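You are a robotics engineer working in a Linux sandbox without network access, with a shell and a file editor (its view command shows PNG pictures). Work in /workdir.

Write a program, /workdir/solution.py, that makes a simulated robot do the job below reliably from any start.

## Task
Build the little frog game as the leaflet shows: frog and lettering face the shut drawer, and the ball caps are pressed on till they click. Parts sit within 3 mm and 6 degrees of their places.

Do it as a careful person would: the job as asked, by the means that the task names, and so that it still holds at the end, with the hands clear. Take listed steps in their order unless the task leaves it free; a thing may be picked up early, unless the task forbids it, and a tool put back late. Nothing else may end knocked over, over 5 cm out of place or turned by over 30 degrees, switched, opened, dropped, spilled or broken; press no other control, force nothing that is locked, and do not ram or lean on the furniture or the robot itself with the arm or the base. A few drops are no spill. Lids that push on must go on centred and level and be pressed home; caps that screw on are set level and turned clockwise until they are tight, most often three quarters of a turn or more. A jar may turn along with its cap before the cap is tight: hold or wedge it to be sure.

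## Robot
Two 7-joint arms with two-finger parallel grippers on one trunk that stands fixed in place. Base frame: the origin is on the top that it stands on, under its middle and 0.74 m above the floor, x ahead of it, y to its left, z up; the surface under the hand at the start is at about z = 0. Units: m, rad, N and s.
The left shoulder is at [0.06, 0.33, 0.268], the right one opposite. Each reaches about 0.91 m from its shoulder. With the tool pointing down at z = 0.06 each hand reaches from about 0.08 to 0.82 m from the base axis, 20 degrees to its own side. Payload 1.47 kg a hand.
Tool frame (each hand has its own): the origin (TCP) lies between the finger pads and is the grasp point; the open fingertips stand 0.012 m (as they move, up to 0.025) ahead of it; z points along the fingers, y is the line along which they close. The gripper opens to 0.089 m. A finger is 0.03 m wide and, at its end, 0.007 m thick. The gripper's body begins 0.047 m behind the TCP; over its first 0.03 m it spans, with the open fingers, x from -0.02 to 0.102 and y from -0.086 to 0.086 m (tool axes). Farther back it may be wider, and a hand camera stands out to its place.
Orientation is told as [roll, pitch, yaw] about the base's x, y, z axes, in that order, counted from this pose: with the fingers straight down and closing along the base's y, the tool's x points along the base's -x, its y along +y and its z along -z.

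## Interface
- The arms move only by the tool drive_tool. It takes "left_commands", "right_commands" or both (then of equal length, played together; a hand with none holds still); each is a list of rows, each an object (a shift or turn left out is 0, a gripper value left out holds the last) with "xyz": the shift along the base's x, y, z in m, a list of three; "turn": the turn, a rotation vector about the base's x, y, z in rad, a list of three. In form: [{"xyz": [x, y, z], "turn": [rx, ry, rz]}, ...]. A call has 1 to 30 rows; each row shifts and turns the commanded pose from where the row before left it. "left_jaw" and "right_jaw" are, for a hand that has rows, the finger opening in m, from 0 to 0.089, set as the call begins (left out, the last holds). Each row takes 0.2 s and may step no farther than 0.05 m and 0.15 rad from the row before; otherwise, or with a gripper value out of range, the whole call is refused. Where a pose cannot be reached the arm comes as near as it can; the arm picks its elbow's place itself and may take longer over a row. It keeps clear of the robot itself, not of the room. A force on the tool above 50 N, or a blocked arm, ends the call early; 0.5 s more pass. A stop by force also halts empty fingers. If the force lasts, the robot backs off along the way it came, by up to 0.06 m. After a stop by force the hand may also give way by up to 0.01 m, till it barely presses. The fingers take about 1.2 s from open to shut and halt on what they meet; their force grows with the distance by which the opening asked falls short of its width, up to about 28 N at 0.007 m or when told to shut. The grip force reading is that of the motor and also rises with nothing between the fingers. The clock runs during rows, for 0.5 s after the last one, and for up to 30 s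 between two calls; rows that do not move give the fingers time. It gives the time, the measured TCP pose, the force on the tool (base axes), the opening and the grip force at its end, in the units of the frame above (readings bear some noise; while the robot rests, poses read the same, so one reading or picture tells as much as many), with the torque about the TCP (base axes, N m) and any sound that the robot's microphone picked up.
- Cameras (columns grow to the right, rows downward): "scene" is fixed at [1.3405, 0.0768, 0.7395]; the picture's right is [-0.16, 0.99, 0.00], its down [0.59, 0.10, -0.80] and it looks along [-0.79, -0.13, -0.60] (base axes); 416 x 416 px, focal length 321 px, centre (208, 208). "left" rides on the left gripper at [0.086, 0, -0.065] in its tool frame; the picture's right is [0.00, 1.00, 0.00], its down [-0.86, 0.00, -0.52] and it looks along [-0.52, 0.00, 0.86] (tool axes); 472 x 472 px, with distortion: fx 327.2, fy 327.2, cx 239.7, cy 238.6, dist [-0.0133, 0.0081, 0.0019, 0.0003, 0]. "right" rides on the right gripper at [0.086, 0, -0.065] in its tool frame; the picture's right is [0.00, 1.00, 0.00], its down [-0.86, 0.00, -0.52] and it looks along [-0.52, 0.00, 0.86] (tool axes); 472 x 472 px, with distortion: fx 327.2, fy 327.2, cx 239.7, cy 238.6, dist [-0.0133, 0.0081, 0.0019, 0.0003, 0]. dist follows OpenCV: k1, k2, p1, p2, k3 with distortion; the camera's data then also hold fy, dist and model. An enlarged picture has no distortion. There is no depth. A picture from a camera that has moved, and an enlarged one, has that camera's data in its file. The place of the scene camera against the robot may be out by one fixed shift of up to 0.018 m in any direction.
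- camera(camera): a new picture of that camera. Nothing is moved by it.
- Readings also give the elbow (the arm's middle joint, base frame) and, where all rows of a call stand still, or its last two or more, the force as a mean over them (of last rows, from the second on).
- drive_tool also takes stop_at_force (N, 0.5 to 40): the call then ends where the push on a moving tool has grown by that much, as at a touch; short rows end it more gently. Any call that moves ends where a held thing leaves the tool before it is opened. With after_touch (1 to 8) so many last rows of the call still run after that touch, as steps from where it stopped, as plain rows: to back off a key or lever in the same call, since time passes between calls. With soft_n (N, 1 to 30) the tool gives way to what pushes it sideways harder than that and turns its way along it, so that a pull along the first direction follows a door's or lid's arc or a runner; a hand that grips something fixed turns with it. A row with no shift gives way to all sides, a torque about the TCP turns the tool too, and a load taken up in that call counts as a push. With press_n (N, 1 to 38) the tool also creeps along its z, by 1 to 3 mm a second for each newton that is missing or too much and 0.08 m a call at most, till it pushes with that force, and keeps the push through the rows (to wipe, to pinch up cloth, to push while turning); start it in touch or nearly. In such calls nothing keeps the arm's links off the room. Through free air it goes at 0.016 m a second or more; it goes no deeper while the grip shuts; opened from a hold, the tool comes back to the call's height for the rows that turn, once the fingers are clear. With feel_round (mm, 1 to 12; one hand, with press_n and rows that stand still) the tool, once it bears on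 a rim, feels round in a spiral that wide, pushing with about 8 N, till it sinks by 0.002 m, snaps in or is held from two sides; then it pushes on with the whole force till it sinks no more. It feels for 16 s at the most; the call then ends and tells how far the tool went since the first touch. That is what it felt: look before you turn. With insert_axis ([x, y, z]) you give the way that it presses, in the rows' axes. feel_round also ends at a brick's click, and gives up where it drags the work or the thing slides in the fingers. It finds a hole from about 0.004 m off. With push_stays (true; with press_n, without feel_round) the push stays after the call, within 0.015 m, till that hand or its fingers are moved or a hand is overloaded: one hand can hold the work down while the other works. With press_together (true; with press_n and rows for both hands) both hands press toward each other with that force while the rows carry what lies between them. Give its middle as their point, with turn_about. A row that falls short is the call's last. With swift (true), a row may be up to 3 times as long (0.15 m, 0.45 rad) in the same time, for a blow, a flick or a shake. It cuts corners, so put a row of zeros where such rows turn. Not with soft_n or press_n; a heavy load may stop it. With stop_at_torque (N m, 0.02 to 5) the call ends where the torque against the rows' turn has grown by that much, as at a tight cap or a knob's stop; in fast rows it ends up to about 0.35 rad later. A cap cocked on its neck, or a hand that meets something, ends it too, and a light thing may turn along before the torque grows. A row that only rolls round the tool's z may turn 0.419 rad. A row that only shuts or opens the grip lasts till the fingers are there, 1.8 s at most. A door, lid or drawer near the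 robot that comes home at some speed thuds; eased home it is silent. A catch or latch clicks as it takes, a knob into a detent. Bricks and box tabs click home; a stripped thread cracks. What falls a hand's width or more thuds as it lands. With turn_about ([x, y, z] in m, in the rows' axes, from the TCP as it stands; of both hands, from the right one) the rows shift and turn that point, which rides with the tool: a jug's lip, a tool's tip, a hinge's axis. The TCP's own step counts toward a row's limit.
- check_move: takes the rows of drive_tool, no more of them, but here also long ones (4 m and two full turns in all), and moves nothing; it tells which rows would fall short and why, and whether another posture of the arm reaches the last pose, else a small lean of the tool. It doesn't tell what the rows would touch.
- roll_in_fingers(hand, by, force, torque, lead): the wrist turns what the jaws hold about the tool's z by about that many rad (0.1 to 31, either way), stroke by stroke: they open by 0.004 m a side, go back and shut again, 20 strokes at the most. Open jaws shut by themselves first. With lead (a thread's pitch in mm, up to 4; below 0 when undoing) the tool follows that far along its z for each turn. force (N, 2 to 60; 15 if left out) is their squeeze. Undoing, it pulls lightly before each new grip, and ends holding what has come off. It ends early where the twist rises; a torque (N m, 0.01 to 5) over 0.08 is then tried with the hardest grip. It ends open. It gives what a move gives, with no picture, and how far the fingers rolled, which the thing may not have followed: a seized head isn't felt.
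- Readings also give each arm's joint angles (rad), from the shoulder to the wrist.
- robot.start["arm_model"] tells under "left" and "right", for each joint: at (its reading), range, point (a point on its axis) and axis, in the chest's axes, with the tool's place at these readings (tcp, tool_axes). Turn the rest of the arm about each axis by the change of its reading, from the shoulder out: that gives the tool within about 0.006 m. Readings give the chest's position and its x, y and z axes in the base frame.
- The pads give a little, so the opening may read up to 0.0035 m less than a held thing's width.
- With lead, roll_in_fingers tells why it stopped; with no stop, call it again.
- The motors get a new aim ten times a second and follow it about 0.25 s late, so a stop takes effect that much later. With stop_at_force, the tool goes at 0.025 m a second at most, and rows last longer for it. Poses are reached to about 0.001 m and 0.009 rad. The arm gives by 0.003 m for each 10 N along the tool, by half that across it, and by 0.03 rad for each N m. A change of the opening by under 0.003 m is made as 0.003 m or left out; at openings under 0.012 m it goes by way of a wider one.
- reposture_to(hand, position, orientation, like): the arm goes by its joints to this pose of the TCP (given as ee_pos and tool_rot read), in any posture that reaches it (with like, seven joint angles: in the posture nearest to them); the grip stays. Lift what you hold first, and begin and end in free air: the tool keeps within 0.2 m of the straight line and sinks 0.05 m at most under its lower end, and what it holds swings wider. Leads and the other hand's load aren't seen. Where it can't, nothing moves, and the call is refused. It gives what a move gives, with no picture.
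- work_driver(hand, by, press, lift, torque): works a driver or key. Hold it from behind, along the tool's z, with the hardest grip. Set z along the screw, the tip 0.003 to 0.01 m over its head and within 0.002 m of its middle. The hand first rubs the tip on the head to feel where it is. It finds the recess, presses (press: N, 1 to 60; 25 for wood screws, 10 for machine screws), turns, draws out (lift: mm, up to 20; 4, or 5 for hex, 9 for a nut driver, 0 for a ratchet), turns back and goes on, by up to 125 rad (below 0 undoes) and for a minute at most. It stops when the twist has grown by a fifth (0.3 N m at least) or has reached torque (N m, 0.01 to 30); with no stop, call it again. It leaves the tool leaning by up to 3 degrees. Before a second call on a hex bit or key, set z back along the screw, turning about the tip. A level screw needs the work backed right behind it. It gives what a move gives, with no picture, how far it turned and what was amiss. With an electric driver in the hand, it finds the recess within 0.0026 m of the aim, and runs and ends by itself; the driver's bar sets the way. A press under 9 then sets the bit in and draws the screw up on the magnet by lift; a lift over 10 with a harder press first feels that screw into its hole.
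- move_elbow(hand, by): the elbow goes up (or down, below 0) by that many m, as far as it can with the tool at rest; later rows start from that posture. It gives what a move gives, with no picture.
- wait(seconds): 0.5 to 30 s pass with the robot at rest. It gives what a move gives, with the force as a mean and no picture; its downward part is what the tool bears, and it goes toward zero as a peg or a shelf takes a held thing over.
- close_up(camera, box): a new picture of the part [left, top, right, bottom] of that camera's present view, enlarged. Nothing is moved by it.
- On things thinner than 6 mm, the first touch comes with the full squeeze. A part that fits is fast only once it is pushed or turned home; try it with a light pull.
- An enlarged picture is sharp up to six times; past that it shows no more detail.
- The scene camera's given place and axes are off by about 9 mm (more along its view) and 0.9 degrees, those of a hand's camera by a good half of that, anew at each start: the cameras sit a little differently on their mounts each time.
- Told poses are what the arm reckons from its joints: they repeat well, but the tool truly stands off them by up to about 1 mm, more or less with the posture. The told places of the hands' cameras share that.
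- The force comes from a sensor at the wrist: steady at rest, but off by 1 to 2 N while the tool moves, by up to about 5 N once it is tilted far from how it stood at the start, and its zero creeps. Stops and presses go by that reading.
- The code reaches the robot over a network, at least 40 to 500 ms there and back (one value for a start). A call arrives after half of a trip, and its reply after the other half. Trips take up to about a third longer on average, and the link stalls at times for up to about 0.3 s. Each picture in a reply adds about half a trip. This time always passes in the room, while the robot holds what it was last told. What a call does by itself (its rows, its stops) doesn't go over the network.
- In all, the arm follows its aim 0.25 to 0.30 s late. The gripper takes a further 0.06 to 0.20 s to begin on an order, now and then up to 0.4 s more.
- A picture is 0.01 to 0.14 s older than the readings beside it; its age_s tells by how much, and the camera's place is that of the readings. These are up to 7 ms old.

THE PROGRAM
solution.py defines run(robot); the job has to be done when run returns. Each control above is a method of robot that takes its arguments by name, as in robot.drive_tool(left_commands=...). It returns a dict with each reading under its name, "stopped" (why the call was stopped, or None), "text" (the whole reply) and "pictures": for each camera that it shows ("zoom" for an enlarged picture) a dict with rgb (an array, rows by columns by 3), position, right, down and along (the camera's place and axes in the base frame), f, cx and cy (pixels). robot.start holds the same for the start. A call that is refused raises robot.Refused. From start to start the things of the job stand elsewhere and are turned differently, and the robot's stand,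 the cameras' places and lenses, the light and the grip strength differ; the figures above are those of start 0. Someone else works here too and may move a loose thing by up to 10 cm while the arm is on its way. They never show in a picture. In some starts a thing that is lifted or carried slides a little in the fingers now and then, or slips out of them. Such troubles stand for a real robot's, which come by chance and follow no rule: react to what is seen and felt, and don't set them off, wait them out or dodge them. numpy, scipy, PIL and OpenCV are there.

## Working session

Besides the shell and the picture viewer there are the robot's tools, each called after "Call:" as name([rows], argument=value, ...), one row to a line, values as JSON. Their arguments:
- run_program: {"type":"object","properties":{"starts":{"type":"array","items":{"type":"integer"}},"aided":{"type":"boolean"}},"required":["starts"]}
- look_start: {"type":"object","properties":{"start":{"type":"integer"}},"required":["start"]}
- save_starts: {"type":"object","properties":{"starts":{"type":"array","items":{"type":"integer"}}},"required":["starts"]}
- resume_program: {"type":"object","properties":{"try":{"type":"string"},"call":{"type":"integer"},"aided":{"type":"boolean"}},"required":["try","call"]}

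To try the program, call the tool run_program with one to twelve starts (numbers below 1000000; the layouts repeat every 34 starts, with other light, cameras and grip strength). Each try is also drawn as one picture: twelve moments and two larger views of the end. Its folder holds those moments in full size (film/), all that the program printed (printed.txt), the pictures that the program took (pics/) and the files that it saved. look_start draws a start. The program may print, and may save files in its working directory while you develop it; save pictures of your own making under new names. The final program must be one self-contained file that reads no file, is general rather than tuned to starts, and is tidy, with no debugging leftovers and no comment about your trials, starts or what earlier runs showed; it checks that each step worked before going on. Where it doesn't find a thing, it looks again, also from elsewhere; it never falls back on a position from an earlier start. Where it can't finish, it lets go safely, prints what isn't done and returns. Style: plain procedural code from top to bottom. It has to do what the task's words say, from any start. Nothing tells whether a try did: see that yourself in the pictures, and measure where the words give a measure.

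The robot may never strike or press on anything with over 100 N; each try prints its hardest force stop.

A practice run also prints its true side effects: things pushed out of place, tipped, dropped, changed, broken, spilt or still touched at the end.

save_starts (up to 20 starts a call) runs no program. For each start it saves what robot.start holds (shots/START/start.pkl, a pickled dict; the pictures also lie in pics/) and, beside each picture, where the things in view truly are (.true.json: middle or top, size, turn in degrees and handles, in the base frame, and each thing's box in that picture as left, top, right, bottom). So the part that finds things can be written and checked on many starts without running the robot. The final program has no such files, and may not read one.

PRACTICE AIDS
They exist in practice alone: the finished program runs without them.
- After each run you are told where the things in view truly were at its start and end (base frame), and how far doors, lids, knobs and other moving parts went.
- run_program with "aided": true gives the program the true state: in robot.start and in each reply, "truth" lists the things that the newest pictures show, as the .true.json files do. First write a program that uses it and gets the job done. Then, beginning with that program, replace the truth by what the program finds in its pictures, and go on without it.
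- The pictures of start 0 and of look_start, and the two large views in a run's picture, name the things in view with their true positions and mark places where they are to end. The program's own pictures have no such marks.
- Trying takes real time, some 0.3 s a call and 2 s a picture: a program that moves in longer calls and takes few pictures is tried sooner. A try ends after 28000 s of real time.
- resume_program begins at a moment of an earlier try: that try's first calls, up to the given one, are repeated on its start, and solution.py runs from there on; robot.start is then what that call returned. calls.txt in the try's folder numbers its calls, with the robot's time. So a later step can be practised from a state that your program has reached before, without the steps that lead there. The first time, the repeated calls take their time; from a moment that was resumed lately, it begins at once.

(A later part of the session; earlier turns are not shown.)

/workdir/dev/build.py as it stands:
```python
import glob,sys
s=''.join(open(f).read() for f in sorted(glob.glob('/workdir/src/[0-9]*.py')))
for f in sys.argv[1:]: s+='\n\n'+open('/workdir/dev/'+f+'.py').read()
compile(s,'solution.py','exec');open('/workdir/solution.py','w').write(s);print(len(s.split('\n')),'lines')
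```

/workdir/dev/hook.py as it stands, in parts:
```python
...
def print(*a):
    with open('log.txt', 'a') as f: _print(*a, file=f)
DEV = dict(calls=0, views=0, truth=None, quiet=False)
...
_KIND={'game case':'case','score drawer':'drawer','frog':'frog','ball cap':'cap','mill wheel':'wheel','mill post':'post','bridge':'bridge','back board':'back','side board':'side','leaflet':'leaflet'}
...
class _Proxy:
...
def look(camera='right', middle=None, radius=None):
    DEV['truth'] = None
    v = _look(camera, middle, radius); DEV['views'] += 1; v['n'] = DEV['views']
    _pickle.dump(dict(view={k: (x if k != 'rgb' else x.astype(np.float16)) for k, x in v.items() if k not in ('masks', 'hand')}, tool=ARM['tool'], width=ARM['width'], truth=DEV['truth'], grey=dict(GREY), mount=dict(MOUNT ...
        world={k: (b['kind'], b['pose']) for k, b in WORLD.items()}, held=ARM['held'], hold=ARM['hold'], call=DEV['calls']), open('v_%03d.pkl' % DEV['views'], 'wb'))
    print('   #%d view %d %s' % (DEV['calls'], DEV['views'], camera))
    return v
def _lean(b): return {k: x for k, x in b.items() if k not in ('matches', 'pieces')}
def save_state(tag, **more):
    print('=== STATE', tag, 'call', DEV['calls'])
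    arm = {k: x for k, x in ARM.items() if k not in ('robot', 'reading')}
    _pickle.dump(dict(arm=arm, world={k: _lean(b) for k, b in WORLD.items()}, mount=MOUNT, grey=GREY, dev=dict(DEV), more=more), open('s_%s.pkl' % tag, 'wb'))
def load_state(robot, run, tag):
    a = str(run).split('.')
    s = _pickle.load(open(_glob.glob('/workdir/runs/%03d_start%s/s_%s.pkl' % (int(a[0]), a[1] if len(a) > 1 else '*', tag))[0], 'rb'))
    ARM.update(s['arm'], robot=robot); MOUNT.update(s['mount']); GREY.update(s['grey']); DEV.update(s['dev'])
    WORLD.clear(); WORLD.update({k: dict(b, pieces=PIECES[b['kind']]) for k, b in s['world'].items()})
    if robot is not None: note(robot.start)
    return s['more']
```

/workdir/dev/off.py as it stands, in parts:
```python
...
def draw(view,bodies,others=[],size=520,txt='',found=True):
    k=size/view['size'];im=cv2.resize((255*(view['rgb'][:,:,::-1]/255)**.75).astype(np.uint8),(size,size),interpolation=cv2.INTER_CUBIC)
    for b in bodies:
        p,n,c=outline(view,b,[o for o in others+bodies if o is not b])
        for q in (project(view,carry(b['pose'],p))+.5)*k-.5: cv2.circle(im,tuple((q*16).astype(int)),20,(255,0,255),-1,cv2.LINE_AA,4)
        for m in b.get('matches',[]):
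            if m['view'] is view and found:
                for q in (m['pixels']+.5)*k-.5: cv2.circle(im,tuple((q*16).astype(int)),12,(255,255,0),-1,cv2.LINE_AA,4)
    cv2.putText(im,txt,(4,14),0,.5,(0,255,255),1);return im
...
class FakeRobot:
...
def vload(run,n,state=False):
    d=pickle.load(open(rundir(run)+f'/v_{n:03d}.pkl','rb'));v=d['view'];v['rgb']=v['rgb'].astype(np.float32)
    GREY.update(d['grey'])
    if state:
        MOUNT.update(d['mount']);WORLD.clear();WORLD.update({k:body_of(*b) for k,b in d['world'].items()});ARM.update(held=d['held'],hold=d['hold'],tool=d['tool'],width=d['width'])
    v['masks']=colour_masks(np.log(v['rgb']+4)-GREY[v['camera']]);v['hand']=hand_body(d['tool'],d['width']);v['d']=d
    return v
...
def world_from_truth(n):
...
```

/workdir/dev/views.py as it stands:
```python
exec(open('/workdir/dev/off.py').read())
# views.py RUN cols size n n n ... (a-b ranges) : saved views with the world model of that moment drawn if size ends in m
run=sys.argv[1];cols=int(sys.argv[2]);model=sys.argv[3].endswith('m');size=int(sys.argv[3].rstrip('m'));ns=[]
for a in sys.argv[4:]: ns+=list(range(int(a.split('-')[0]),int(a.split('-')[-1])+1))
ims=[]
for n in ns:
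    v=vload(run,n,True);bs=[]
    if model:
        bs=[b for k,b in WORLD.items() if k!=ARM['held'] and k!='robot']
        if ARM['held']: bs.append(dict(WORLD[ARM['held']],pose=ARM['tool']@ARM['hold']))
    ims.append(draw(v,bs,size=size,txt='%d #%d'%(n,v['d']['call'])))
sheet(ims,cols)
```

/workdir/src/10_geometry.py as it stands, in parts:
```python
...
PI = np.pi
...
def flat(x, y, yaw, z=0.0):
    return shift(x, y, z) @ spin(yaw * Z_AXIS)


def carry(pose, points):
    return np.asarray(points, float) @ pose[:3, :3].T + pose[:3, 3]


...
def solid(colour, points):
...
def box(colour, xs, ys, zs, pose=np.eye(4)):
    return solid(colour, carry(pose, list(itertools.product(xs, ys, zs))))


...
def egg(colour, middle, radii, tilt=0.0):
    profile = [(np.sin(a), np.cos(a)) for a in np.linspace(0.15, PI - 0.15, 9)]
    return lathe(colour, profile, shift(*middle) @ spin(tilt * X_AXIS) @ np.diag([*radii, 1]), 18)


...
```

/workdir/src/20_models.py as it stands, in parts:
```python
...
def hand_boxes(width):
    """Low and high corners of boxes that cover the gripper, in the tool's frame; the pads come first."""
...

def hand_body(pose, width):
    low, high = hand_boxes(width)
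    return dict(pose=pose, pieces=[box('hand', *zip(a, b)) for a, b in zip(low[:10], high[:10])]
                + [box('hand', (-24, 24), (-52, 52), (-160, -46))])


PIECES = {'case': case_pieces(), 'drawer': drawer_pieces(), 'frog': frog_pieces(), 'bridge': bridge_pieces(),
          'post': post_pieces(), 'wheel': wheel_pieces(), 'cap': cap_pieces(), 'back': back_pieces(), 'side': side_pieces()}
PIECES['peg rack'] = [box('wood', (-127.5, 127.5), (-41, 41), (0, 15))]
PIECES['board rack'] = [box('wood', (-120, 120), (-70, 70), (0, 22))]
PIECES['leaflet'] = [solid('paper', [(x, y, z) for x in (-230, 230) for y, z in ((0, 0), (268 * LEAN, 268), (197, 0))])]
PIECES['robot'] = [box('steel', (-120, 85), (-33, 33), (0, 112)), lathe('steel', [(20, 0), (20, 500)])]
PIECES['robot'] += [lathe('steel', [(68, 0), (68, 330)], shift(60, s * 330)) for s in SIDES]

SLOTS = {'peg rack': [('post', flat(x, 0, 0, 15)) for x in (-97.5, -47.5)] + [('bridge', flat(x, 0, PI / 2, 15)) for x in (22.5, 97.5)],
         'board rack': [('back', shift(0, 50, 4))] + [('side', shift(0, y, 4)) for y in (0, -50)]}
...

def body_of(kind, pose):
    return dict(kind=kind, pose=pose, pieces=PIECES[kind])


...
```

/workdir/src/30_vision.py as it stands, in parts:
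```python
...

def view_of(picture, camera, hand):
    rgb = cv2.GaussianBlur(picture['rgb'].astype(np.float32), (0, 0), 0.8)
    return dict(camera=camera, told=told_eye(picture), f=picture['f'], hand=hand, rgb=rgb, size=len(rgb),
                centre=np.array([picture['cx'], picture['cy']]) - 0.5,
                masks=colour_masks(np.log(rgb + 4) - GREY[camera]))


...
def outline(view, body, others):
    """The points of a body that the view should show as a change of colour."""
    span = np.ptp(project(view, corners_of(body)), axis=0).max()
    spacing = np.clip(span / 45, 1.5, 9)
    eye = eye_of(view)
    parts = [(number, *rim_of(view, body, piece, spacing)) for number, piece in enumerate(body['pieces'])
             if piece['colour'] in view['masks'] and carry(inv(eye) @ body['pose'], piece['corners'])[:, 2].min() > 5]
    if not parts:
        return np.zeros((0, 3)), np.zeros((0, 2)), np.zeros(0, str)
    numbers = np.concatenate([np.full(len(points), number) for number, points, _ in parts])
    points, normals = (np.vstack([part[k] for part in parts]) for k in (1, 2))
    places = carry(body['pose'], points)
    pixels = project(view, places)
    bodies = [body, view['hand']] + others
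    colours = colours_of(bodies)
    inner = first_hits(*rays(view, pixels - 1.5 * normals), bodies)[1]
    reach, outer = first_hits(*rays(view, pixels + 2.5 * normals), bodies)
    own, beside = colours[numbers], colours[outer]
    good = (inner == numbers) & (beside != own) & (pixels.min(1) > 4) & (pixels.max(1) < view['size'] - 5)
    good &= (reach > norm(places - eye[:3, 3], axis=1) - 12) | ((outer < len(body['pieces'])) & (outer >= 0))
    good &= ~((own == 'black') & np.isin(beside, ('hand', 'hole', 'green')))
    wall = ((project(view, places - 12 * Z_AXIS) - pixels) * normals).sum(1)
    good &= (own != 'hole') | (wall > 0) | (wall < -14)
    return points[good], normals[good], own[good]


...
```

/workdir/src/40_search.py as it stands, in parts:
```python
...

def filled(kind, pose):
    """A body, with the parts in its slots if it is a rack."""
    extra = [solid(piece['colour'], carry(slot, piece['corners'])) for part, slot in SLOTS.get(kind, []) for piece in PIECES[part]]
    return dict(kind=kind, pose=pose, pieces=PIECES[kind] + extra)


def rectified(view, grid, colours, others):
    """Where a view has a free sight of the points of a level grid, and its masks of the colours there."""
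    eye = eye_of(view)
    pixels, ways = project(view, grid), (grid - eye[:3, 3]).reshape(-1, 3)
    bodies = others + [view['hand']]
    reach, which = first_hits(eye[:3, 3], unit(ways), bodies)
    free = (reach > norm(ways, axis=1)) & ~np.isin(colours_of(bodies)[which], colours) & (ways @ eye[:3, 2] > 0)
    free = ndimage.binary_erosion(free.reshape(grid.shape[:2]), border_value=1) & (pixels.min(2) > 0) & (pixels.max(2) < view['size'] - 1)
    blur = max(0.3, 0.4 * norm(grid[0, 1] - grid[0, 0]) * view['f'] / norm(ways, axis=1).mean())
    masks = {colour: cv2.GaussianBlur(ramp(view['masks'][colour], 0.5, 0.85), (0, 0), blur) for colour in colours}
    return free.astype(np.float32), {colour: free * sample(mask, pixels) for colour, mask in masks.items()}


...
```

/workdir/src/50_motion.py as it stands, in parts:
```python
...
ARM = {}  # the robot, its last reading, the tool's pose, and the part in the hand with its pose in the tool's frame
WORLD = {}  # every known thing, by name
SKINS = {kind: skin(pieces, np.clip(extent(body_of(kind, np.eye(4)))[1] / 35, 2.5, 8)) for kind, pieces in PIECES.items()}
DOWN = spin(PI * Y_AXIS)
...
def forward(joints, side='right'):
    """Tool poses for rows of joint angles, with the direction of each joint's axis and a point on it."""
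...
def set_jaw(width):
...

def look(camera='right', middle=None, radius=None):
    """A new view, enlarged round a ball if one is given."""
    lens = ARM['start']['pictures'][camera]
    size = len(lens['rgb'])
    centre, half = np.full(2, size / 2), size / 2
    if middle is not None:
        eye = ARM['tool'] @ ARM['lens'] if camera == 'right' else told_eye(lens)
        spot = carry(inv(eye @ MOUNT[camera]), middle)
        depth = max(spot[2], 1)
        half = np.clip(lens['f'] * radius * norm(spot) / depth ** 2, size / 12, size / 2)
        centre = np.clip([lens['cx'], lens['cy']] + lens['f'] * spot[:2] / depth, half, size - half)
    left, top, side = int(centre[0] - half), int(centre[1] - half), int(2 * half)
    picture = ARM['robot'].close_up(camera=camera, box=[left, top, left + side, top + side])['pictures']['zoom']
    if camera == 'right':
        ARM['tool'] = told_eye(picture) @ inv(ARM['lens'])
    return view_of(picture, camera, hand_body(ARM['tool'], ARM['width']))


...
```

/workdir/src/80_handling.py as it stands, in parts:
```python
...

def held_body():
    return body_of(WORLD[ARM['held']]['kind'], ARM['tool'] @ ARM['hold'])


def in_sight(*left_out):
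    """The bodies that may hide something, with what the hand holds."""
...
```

Call:
resume_program(try="020_start0", call=171, aided=true)

```text
start 0: the program ran to its end; ended at 464 s after 10 calls; force stops 0; side effects: none; picture: runs/021_start0/film.png
truly, at the start (base frame, m): game case middle [0.416, -0.094, 0.089], turned 38.0 degrees; back board middle [0.138, 0.074, 0.07], turned 135.0 degrees; side board middle [0.173, 0.11, 0.053], turned 135.0 degrees; side board middle [0.209, 0.145, 0.053], turned 135.0 degrees; frog middle [0.601, -0.443, 0.033], turned 111.0 degrees; mill post middle [0.368, 0.163, 0.03], turned 135.0 degrees; bridge middle [0.283, 0.247, 0.033], turned -135.0 degrees; mill post middle [0.332, 0.198, 0.03], turned 135.0 degrees; bridge middle [0.23, 0.301, 0.033], turned -135.0 degrees; mill wheel middle [0.632, -0.012, 0.015], turned -143.0 degrees; score drawer middle [0.693, -0.201, 0.019], turned -140.0 degrees; ball cap middle [0.454, -0.32, 0.013], turned 39.0 degrees; ball cap middle [0.808, -0.357, 0.013], turned -92.0 degrees; leaflet middle [0.452, -0.537, 0.133], turned 141.0 degrees
truly, at the end (base frame, m): game case middle [0.416, -0.094, 0.089], turned 38.0 degrees; back board middle [0.355, -0.017, 0.124], turned 38.0 degrees; side board middle [0.33, -0.161, 0.107], turned 128.0 degrees; side board middle [0.501, -0.027, 0.107], turned 128.0 degrees; frog middle [0.417, -0.095, 0.091], turned 38.0 degrees; mill post middle [0.435, -0.161, 0.072], turned 38.0 degrees; bridge middle [0.361, -0.135, 0.075], turned -142.0 degrees; mill post middle [0.476, -0.128, 0.072], turned 38.0 degrees; bridge middle [0.468, -0.05, 0.075], turned -142.0 degrees; mill wheel middle [0.456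, -0.145, 0.088], turned -142.0 degrees; score drawer middle [0.693, -0.201, 0.019], turned -140.0 degrees; ball cap middle [0.507, -0.326, 0.013], turned -55.0 degrees; ball cap middle [0.808, -0.357, 0.013], turned -92.0 degrees; leaflet middle [0.452, -0.537, 0.133], turned 141.0 degrees
```

```bash
cd /workdir && cat runs/021_start0/log.txt | cut -c1-220; python dev/views.py 21 3 400m $(ls runs/021_start0/v_*.pkl | sed 's/.*v_0*//;s/.pkl//' | tr '\n' ' ')
```

```text
=== STATE cap1 call 171
grasp 1.8783273257031667 [  19.     0.    27.1 -166.3   -0.    68.9] 39
   #172 441s drive 21 {'right_jaw': 0.039} [ 499.9 -279.5  243.3] F [ 0.3 -0.2 -0.8] w 38.8 j [-0.1  2.7]  
   #173 449s drive 5 {'stop_at_force': 10, 'right_jaw': 0.039} [ 499.7 -279.5   81.2] F [-0.1 -0.3 -0.7] w 38.8 j [-0.1  2.8]  
   #174 view 49 right
   #175 453s drive 3 {'stop_at_force': 5} [ 461.5 -312.3   31.5] F [ 0.3 -0.1 -0.7] w 38.8 j [-0.1  2.8]  
   #176 455s drive 2 {'right_jaw': 0.0} [ 461.4 -312.    31.4] F [ 0.  -0.2 -0.7] w 0.0 j [-0.1  2.8]  
   #177 456s drive 1  [ 461.4 -312.    31.4] F [-0.2 -0.2 -0.8] w 0.0 j [-0.1  2.8]  
   #178 458s drive 2 {'right_jaw': 0.039} [ 461.4 -312.    31.4] F [ 0.1 -0.2 -0.8] w 38.8 j [-0.1  2.8]  
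   #179 460s drive 1  [ 461.5 -312.    31.4] F [ 0.  -0.1 -0.6] w 38.8 j [-0.1  2.8]  
   #180 461s drive 4  [ 491.2 -287.8   70.3] F [ 0.2 -0.1 -1. ] w 38.8 j [-0.1  2.8]  
FIND AGAIN cap 1
lost cap 1
=== STATE cap2 call 180
no grasp cap 2
   #181 464s drive 7  [ 491.1 -288.   328.2] F [-0.2  0.  -1.2] w 38.8 j [-0.1  2.6]  
```

View /tmp/a.png

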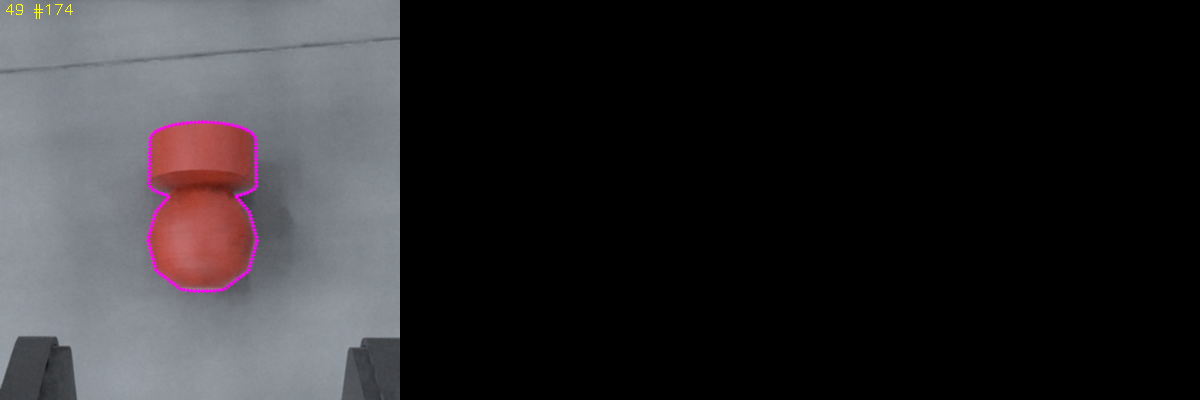

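```bash
cd /workdir && ls runs/021_start0 runs/021_start0/film; tail -12 runs/021_start0/calls.txt | cut -c1-200; python - <<'EOF'
import cv2,glob,numpy as np
fs=sorted(glob.glob('/workdir/runs/021_start0/film/*'))
ims=[cv2.imread(f) for f in fs if f.endswith(('png','jpg'))]
print([i.shape for i in ims][:3])
ims=[cv2.resize(i,(400,int(400*i.shape[0]/i.shape[1]))) for i in ims[:12]]
cv2.imwrite('/tmp/a.png',np.vstack([np.hstack(ims[i:i+4]) for i in range(0,len(ims)//4*4,4)]))
EOF
```

```text
runs/021_start0:
calls.txt
film
film.png
log.txt
pics
printed.txt
s_cap1.pkl
s_cap2.pkl
solution.py
v_049.pkl

runs/021_start0/film:
00_64s.png
01_90s.png
02_108s.png
03_131s.png
04_160s.png
05_195s.png
06_219s.png
07_263s.png
08_314s.png
09_370s.png
10_414s.png
11_464s.png
170 435.2 s drive_tool
171 435.6 s close_up
172 441.3 s drive_tool
173 448.8 s drive_tool
174 449.3 s close_up
175 453.4 s drive_tool
176 455.3 s drive_tool
177 456.4 s drive_tool
178 458.4 s drive_tool
179 459.6 s drive_tool
180 461.3 s drive_tool
181 463.9 s drive_tool
[(400, 640, 3), (400, 640, 3), (400, 640, 3)]
```

View /tmp/a.png

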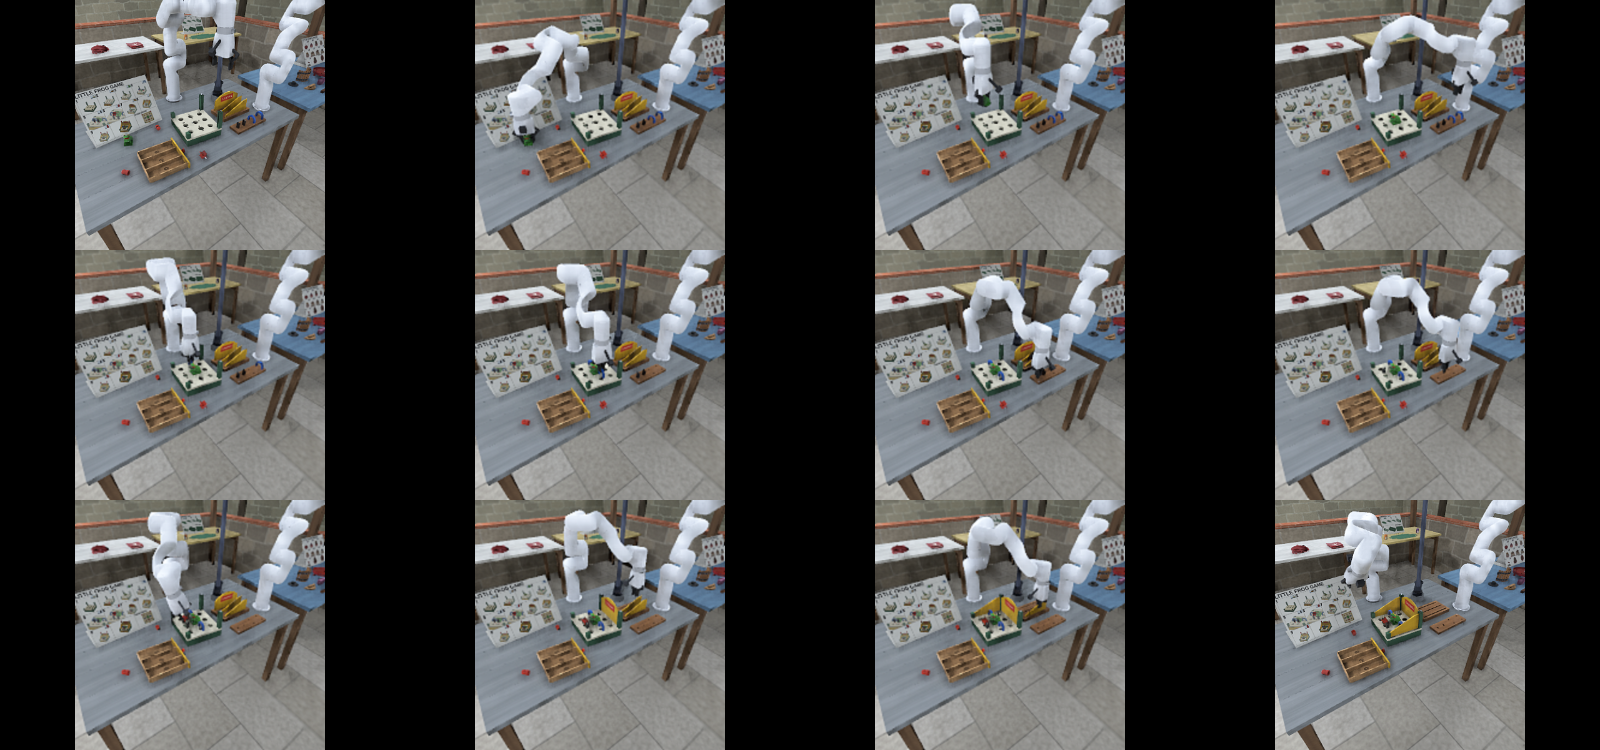

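```bash
cd /workdir && cat > dev/t.py <<'EOF'
def run(robot):
    load_state(_Proxy(robot),'21','cap1');DEV['views']=0
    def tr():
        print('TRUTH',[(t['centre'],t['yaw'],t['tilt']) for t in DEV['truth'] or [] if _KIND[t['name']]=='cap'])
    look();tr()
    look('scene',ARM['tool'][:3,3],70);tr()
    for w in (32,28,25,22,18,0):
        set_jaw(w);look();tr()
EOF
python dev/build.py hook t
```

```text
1286 lines
```

Call:
resume_program(try="021_start0", call=175, aided=true)

```text
start 0: the program ran to its end; ended at 475 s after 20 calls; force stops 0; side effects: none; picture: runs/022_start0/film.png
truly, at the start (base frame, m): game case middle [0.416, -0.094, 0.089], turned 38.0 degrees; back board middle [0.138, 0.074, 0.07], turned 135.0 degrees; side board middle [0.173, 0.11, 0.053], turned 135.0 degrees; side board middle [0.209, 0.145, 0.053], turned 135.0 degrees; frog middle [0.601, -0.443, 0.033], turned 111.0 degrees; mill post middle [0.368, 0.163, 0.03], turned 135.0 degrees; bridge middle [0.283, 0.247, 0.033], turned -135.0 degrees; mill post middle [0.332, 0.198, 0.03], turned 135.0 degrees; bridge middle [0.23, 0.301, 0.033], turned -135.0 degrees; mill wheel middle [0.632, -0.012, 0.015], turned -143.0 degrees; score drawer middle [0.693, -0.201, 0.019], turned -140.0 degrees; ball cap middle [0.454, -0.32, 0.013], turned 39.0 degrees; ball cap middle [0.808, -0.357, 0.013], turned -92.0 degrees; leaflet middle [0.452, -0.537, 0.133], turned 141.0 degrees
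truly, at the end (base frame, m): game case middle [0.416, -0.094, 0.089], turned 38.0 degrees; back board middle [0.355, -0.017, 0.124], turned 38.0 degrees; side board middle [0.33, -0.161, 0.107], turned 128.0 degrees; side board middle [0.501, -0.027, 0.107], turned 128.0 degrees; frog middle [0.417, -0.095, 0.091], turned 38.0 degrees; bridge middle [0.361, -0.135, 0.075], turned -142.0 degrees; mill post middle [0.476, -0.128, 0.072], turned 38.0 degrees; bridge middle [0.468, -0.05, 0.075], turned -142.0 degrees; mill wheel middle [0.456, -0.145, 0.088], turned -142.0 degrees; score drawer middle [0.693, -0.201, 0.019], turned -140.0 degrees; ball cap middle [0.507, -0.326, 0.013], turned -55.0 degrees; ball cap middle [0.808, -0.357, 0.013], turned -92.0 degrees; leaflet middle [0.452, -0.537, 0.133], turned 141.0 degrees
```

```bash
cd /workdir && cat runs/022_start0/log.txt | cut -c1-220; python dev/views.py 22 4 380 1-8
```

```text
   #172 view 1 right
TRUTH [([0.507, -0.326, 0.013], -55.0, 90), ([0.808, -0.357, 0.013], -92.0, 90)]
   #173 view 2 scene
TRUTH [([0.507, -0.326, 0.013], -55.0, 90), ([0.808, -0.357, 0.013], -92.0, 90)]
   #174 456s drive 2 {'right_jaw': 0.032} [ 460.6 -312.1   31.2] F [-0.1 -0.3 -0.7] w 32.0 j [-0.1  2.8]  
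   #175 457s drive 1  [ 460.6 -312.1   31.3] F [-0.1 -0.3 -0.6] w 32.0 j [-0.1  2.8]  
   #176 view 3 right
TRUTH [([0.507, -0.326, 0.013], -55.0, 90), ([0.808, -0.357, 0.013], -92.0, 90)]
   #177 459s drive 2 {'right_jaw': 0.028} [ 460.5 -312.1   31.2] F [-0.2 -0.3 -0.7] w 28.1 j [-0.1  2.8]  
   #178 460s drive 1  [ 460.5 -312.1   31.2] F [ 0.  -0.4 -0.7] w 28.1 j [-0.1  2.8]  
   #179 view 4 right
TRUTH [([0.507, -0.326, 0.013], -55.0, 90), ([0.808, -0.357, 0.013], -92.0, 90)]
   #180 462s drive 2 {'right_jaw': 0.025} [ 460.5 -312.1   31.2] F [ 0.  -0.4 -0.5] w 24.8 j [-0.1  2.8]  
   #181 464s drive 1  [ 460.5 -312.1   31.2] F [ 0.1 -0.6 -0.5] w 24.8 j [-0.1  2.8]  
   #182 view 5 right
TRUTH [([0.507, -0.326, 0.013], -55.0, 90), ([0.808, -0.357, 0.013], -92.0, 90)]
   #183 466s drive 2 {'right_jaw': 0.022} [ 460.5 -312.1   31.2] F [-0.1 -0.1 -0.4] w 22.0 j [-0.1  2.8]  
   #184 467s drive 1  [ 460.5 -312.1   31.2] F [ 0.1 -0.3 -0.7] w 22.0 j [-0.1  2.8]  
   #185 view 6 right
TRUTH [([0.507, -0.326, 0.013], -55.0, 90), ([0.808, -0.357, 0.013], -92.0, 90)]
   #186 469s drive 2 {'right_jaw': 0.018} [ 460.8 -312.    31.2] F [-0.1 -0.4 -0.7] w 18.0 j [-0.1  2.8]  
   #187 470s drive 1  [ 460.8 -312.    31.2] F [ 0.2 -0.5 -0.7] w 18.0 j [-0.1  2.8]  
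   #188 view 7 right
TRUTH [([0.507, -0.326, 0.013], -55.0, 90), ([0.808, -0.357, 0.013], -92.0, 90)]
   #189 472s drive 2 {'right_jaw': 0.0} [ 460.8 -312.    31.2] F [ 0.2 -0.3 -0.7] w 0.0 j [-0.1  2.8]  
   #190 474s drive 1  [ 460.8 -312.    31.2] F [ 0.2 -0.3 -0.6] w 0.0 j [-0.1  2.8]  
   #191 view 8 right
TRUTH [([0.507, -0.326, 0.013], -55.0, 90), ([0.808, -0.357, 0.013], -92.0, 90)]
```

View /tmp/a.png

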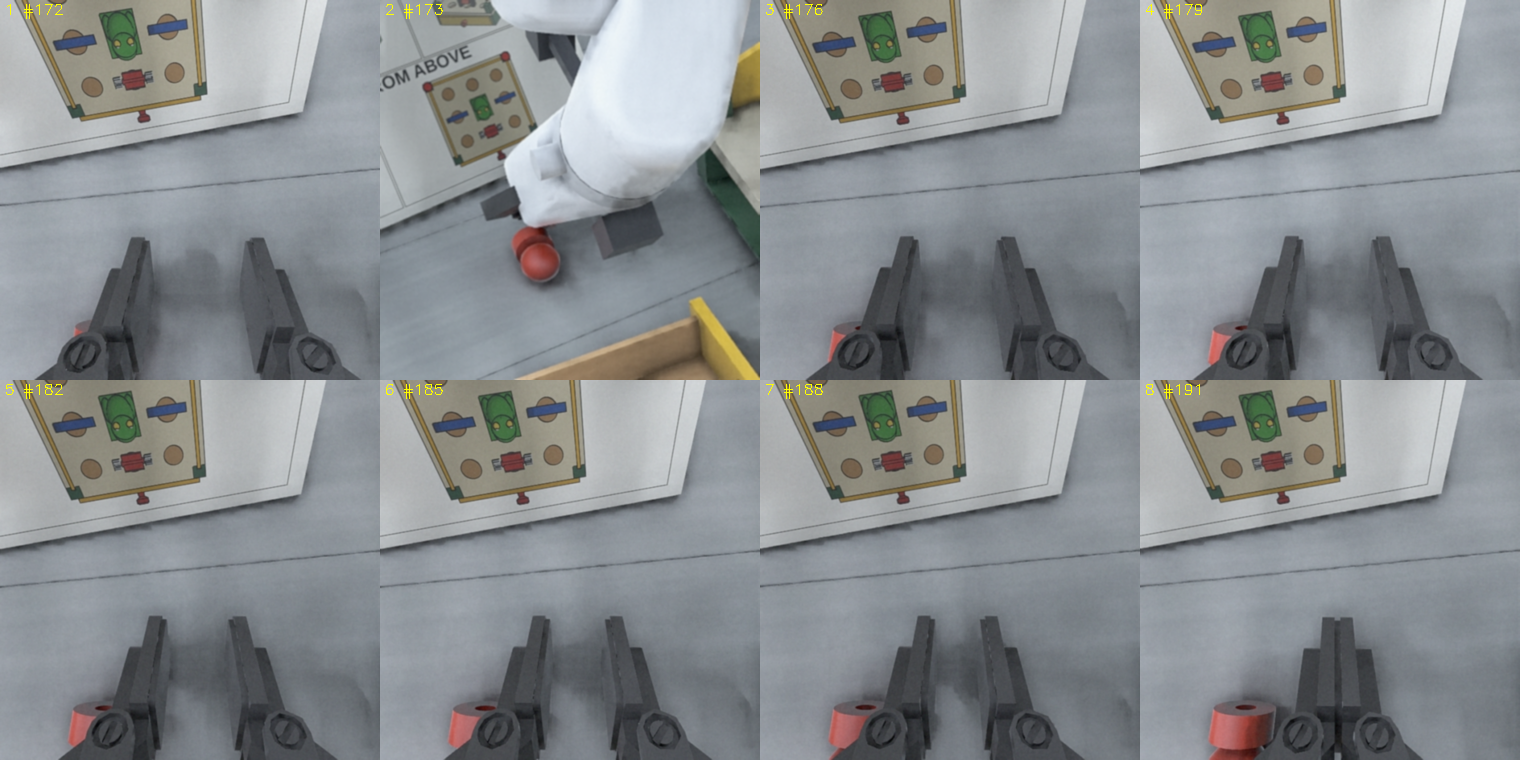

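```bash
cd /workdir && python - <<'EOF'
import re
def sub(f,a,b,n=1):
    s=open(f).read();assert s.count(a)>=1,(f,a);open(f,'w').write(s.replace(a,b) if n==0 else s.replace(a,b,n))
# ---- models
f='src/20_models.py'
sub(f,'''def hand_body(pose, width):
    low, high = hand_boxes(width)
    return dict(pose=pose, pieces=[box('hand', *zip(a, b)) for a, b in zip(low[:10], high[:10])]
                + [box('hand', (-24, 24), (-52, 52), (-160, -46))])
''','''def hand_body(pose, width):
    low, high = hand_boxes(width)
    return dict(pose=pose, pieces=[box('hand', *zip(a, b)) for a, b in zip(low[:10], high[:10])]
                + [box('hand', (-24, 24), (-52, 52), (-160, -46))])


def arm_body(chain, tool):
    """The arm's links and the hand's camera, as they hide things from the scene camera."""
    ball = egg('hand', (0, 0, 0), (52, 52, 52))['corners'][::5]
    ends = np.vstack([chain[[0, 3, 4, 6]], carry(tool, (0, 0, -150))])
    links = [solid('hand', np.vstack([first + ball, second + ball])) for first, second in zip(ends, ends[1:])]
    return dict(pose=np.eye(4), pieces=links + [box('hand', (24, 112), (-16, 16), (-104, -62), tool)])
''')
sub(f,"flat(x, 0, 0, 15))","flat(x, 0, 0, 16))");sub(f,"flat(x, 0, PI / 2, 15))","flat(x, 0, PI / 2, 16))")
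sub(f,'''

def body_of(kind, pose):''','''WORLD = {}  # every known thing by name; a part that sits in the case or a rack also has that base and its seat there


def body_of(kind, pose):''')
s=open(f).read()
s+='''

def contents(name):
    return [part for part, body in WORLD.items() if body.get('base') == name]


def filled(kind, pose):
    """A body with the parts that sit in it; a rack that isn't known yet is full."""
    slots = [(WORLD[part]['kind'], WORLD[part]['seat']) for part in contents(kind)] if kind in WORLD else SLOTS.get(kind, [])
    extra = [solid(piece['colour'], carry(slot, piece['corners'])) for part, slot in slots for piece in PIECES[part]]
    return dict(kind=kind, pose=pose, pieces=PIECES[kind] + extra)


def move_base(name, pose):
    """Sets the pose of a thing, and of the parts that sit in it."""
    WORLD[name]['pose'] = pose
    for part in contents(name):
        WORLD[part]['pose'] = pose @ WORLD[part]['seat']
'''
open(f,'w').write(s)
# ---- vision
f='src/30_vision.py'
sub(f,"def view_of(picture, camera, hand):","def view_of(picture, camera, screens):\n    \"\"\"A picture made ready for matching; the screens are the hand, the arm and the load as they stood.\"\"\"")
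sub(f,"hand=hand,","screens=screens,")
sub(f,"bodies = [body, view['hand']] + others","bodies = [body] + view['screens'] + others")
f='src/40_search.py'
sub(f,"bodies = others + [view['hand']]","bodies = others + view['screens']")
s=open(f).read();i=s.index('def filled');j=s.index('def rectified');open(f,'w').write(s[:i]+s[j:])
f='src/50_motion.py'
sub(f,"WORLD = {}  # every known thing, by name\n","")
sub(f,"    return view_of(picture, camera, hand_body(ARM['tool'], ARM['width']))","""    screens = [hand_body(ARM['tool'], ARM['width'])]
    if camera == 'scene':
        screens.append(arm_body(forward([ARM['reading']['right_joint angles']])[2][0], ARM['tool']))
    return view_of(picture, camera, screens + ([held_body()] if ARM['held'] else []))""")
sub(f,"def look(camera","""def held_body():
    return body_of(WORLD[ARM['held']]['kind'], ARM['tool'] @ ARM['hold'])


def look(camera""")
f='dev/hook.py'
sub(f,"if k not in ('masks', 'hand')}","if k not in ('masks', 'screens')}, joints=ARM['reading']['right_joint angles']")
sub(f,"world={k: (b['kind'], b['pose']) for k, b in WORLD.items()}","world={k: _lean(b) for k, b in WORLD.items()}")
f='dev/off.py'
sub(f,"WORLD.update({k:body_of(*b) for k,b in d['world'].items()})","WORLD.update({k:body_of(*b) if type(b) is tuple else dict(b,pieces=PIECES[b['kind']]) for k,b in d['world'].items()})")
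sub(f,"v['hand']=hand_body(d['tool'],d['width']);v['d']=d","""v['screens']=[hand_body(d['tool'],d['width'])];v['d']=d
    if v['camera']=='scene' and 'joints' in d:
        if 'start' not in ARM: ARM['start']=FakeRobot(0).start
        v['screens'].append(arm_body(forward([d['joints']])[2][0],d['tool']))
    if d['held']: v['screens'].append(body_of(d['held'].split()[0],d['tool']@d['hold']))""")
sub(f,"p,n,c=outline(view,b,","p,n,c=outline(dict(view,screens=[s for s in view['screens'] if 'kind' not in s]),b,")
EOF
grep -n "hand'\]" src/*.py dev/*.py; python - <<'EOF'
exec(open('/workdir/dev/off.py').read())
world_from_truth(0)
print(forward([ARM['reading']['right_joint angles']])[2][0], ARM['tool'][:3,3])
EOF
```

```text
dev/off.py:6:    P=pickle.load(open(glob.glob(f'/workdir/runs/{run}*/k_{tag}.pkl')[0],'rb'));h=P['hand'];r=P['reading']
dev/survey_lib.py:54:        P=dict(P);P['reading']={k:v for k,v in S['r'].items() if k not in('pictures','text')};P['hand']=h
[[  59.8  -330.    268.  ]
 [  59.8  -330.    268.  ]
 [  17.06 -426.91  541.18]
 [  62.07 -404.62  556.25]
 [ 362.35 -223.77  534.07]
 [ 362.35 -223.77  534.07]
 [ 425.19 -181.32  437.01]] [ 425.  -181.3  287.3]
```

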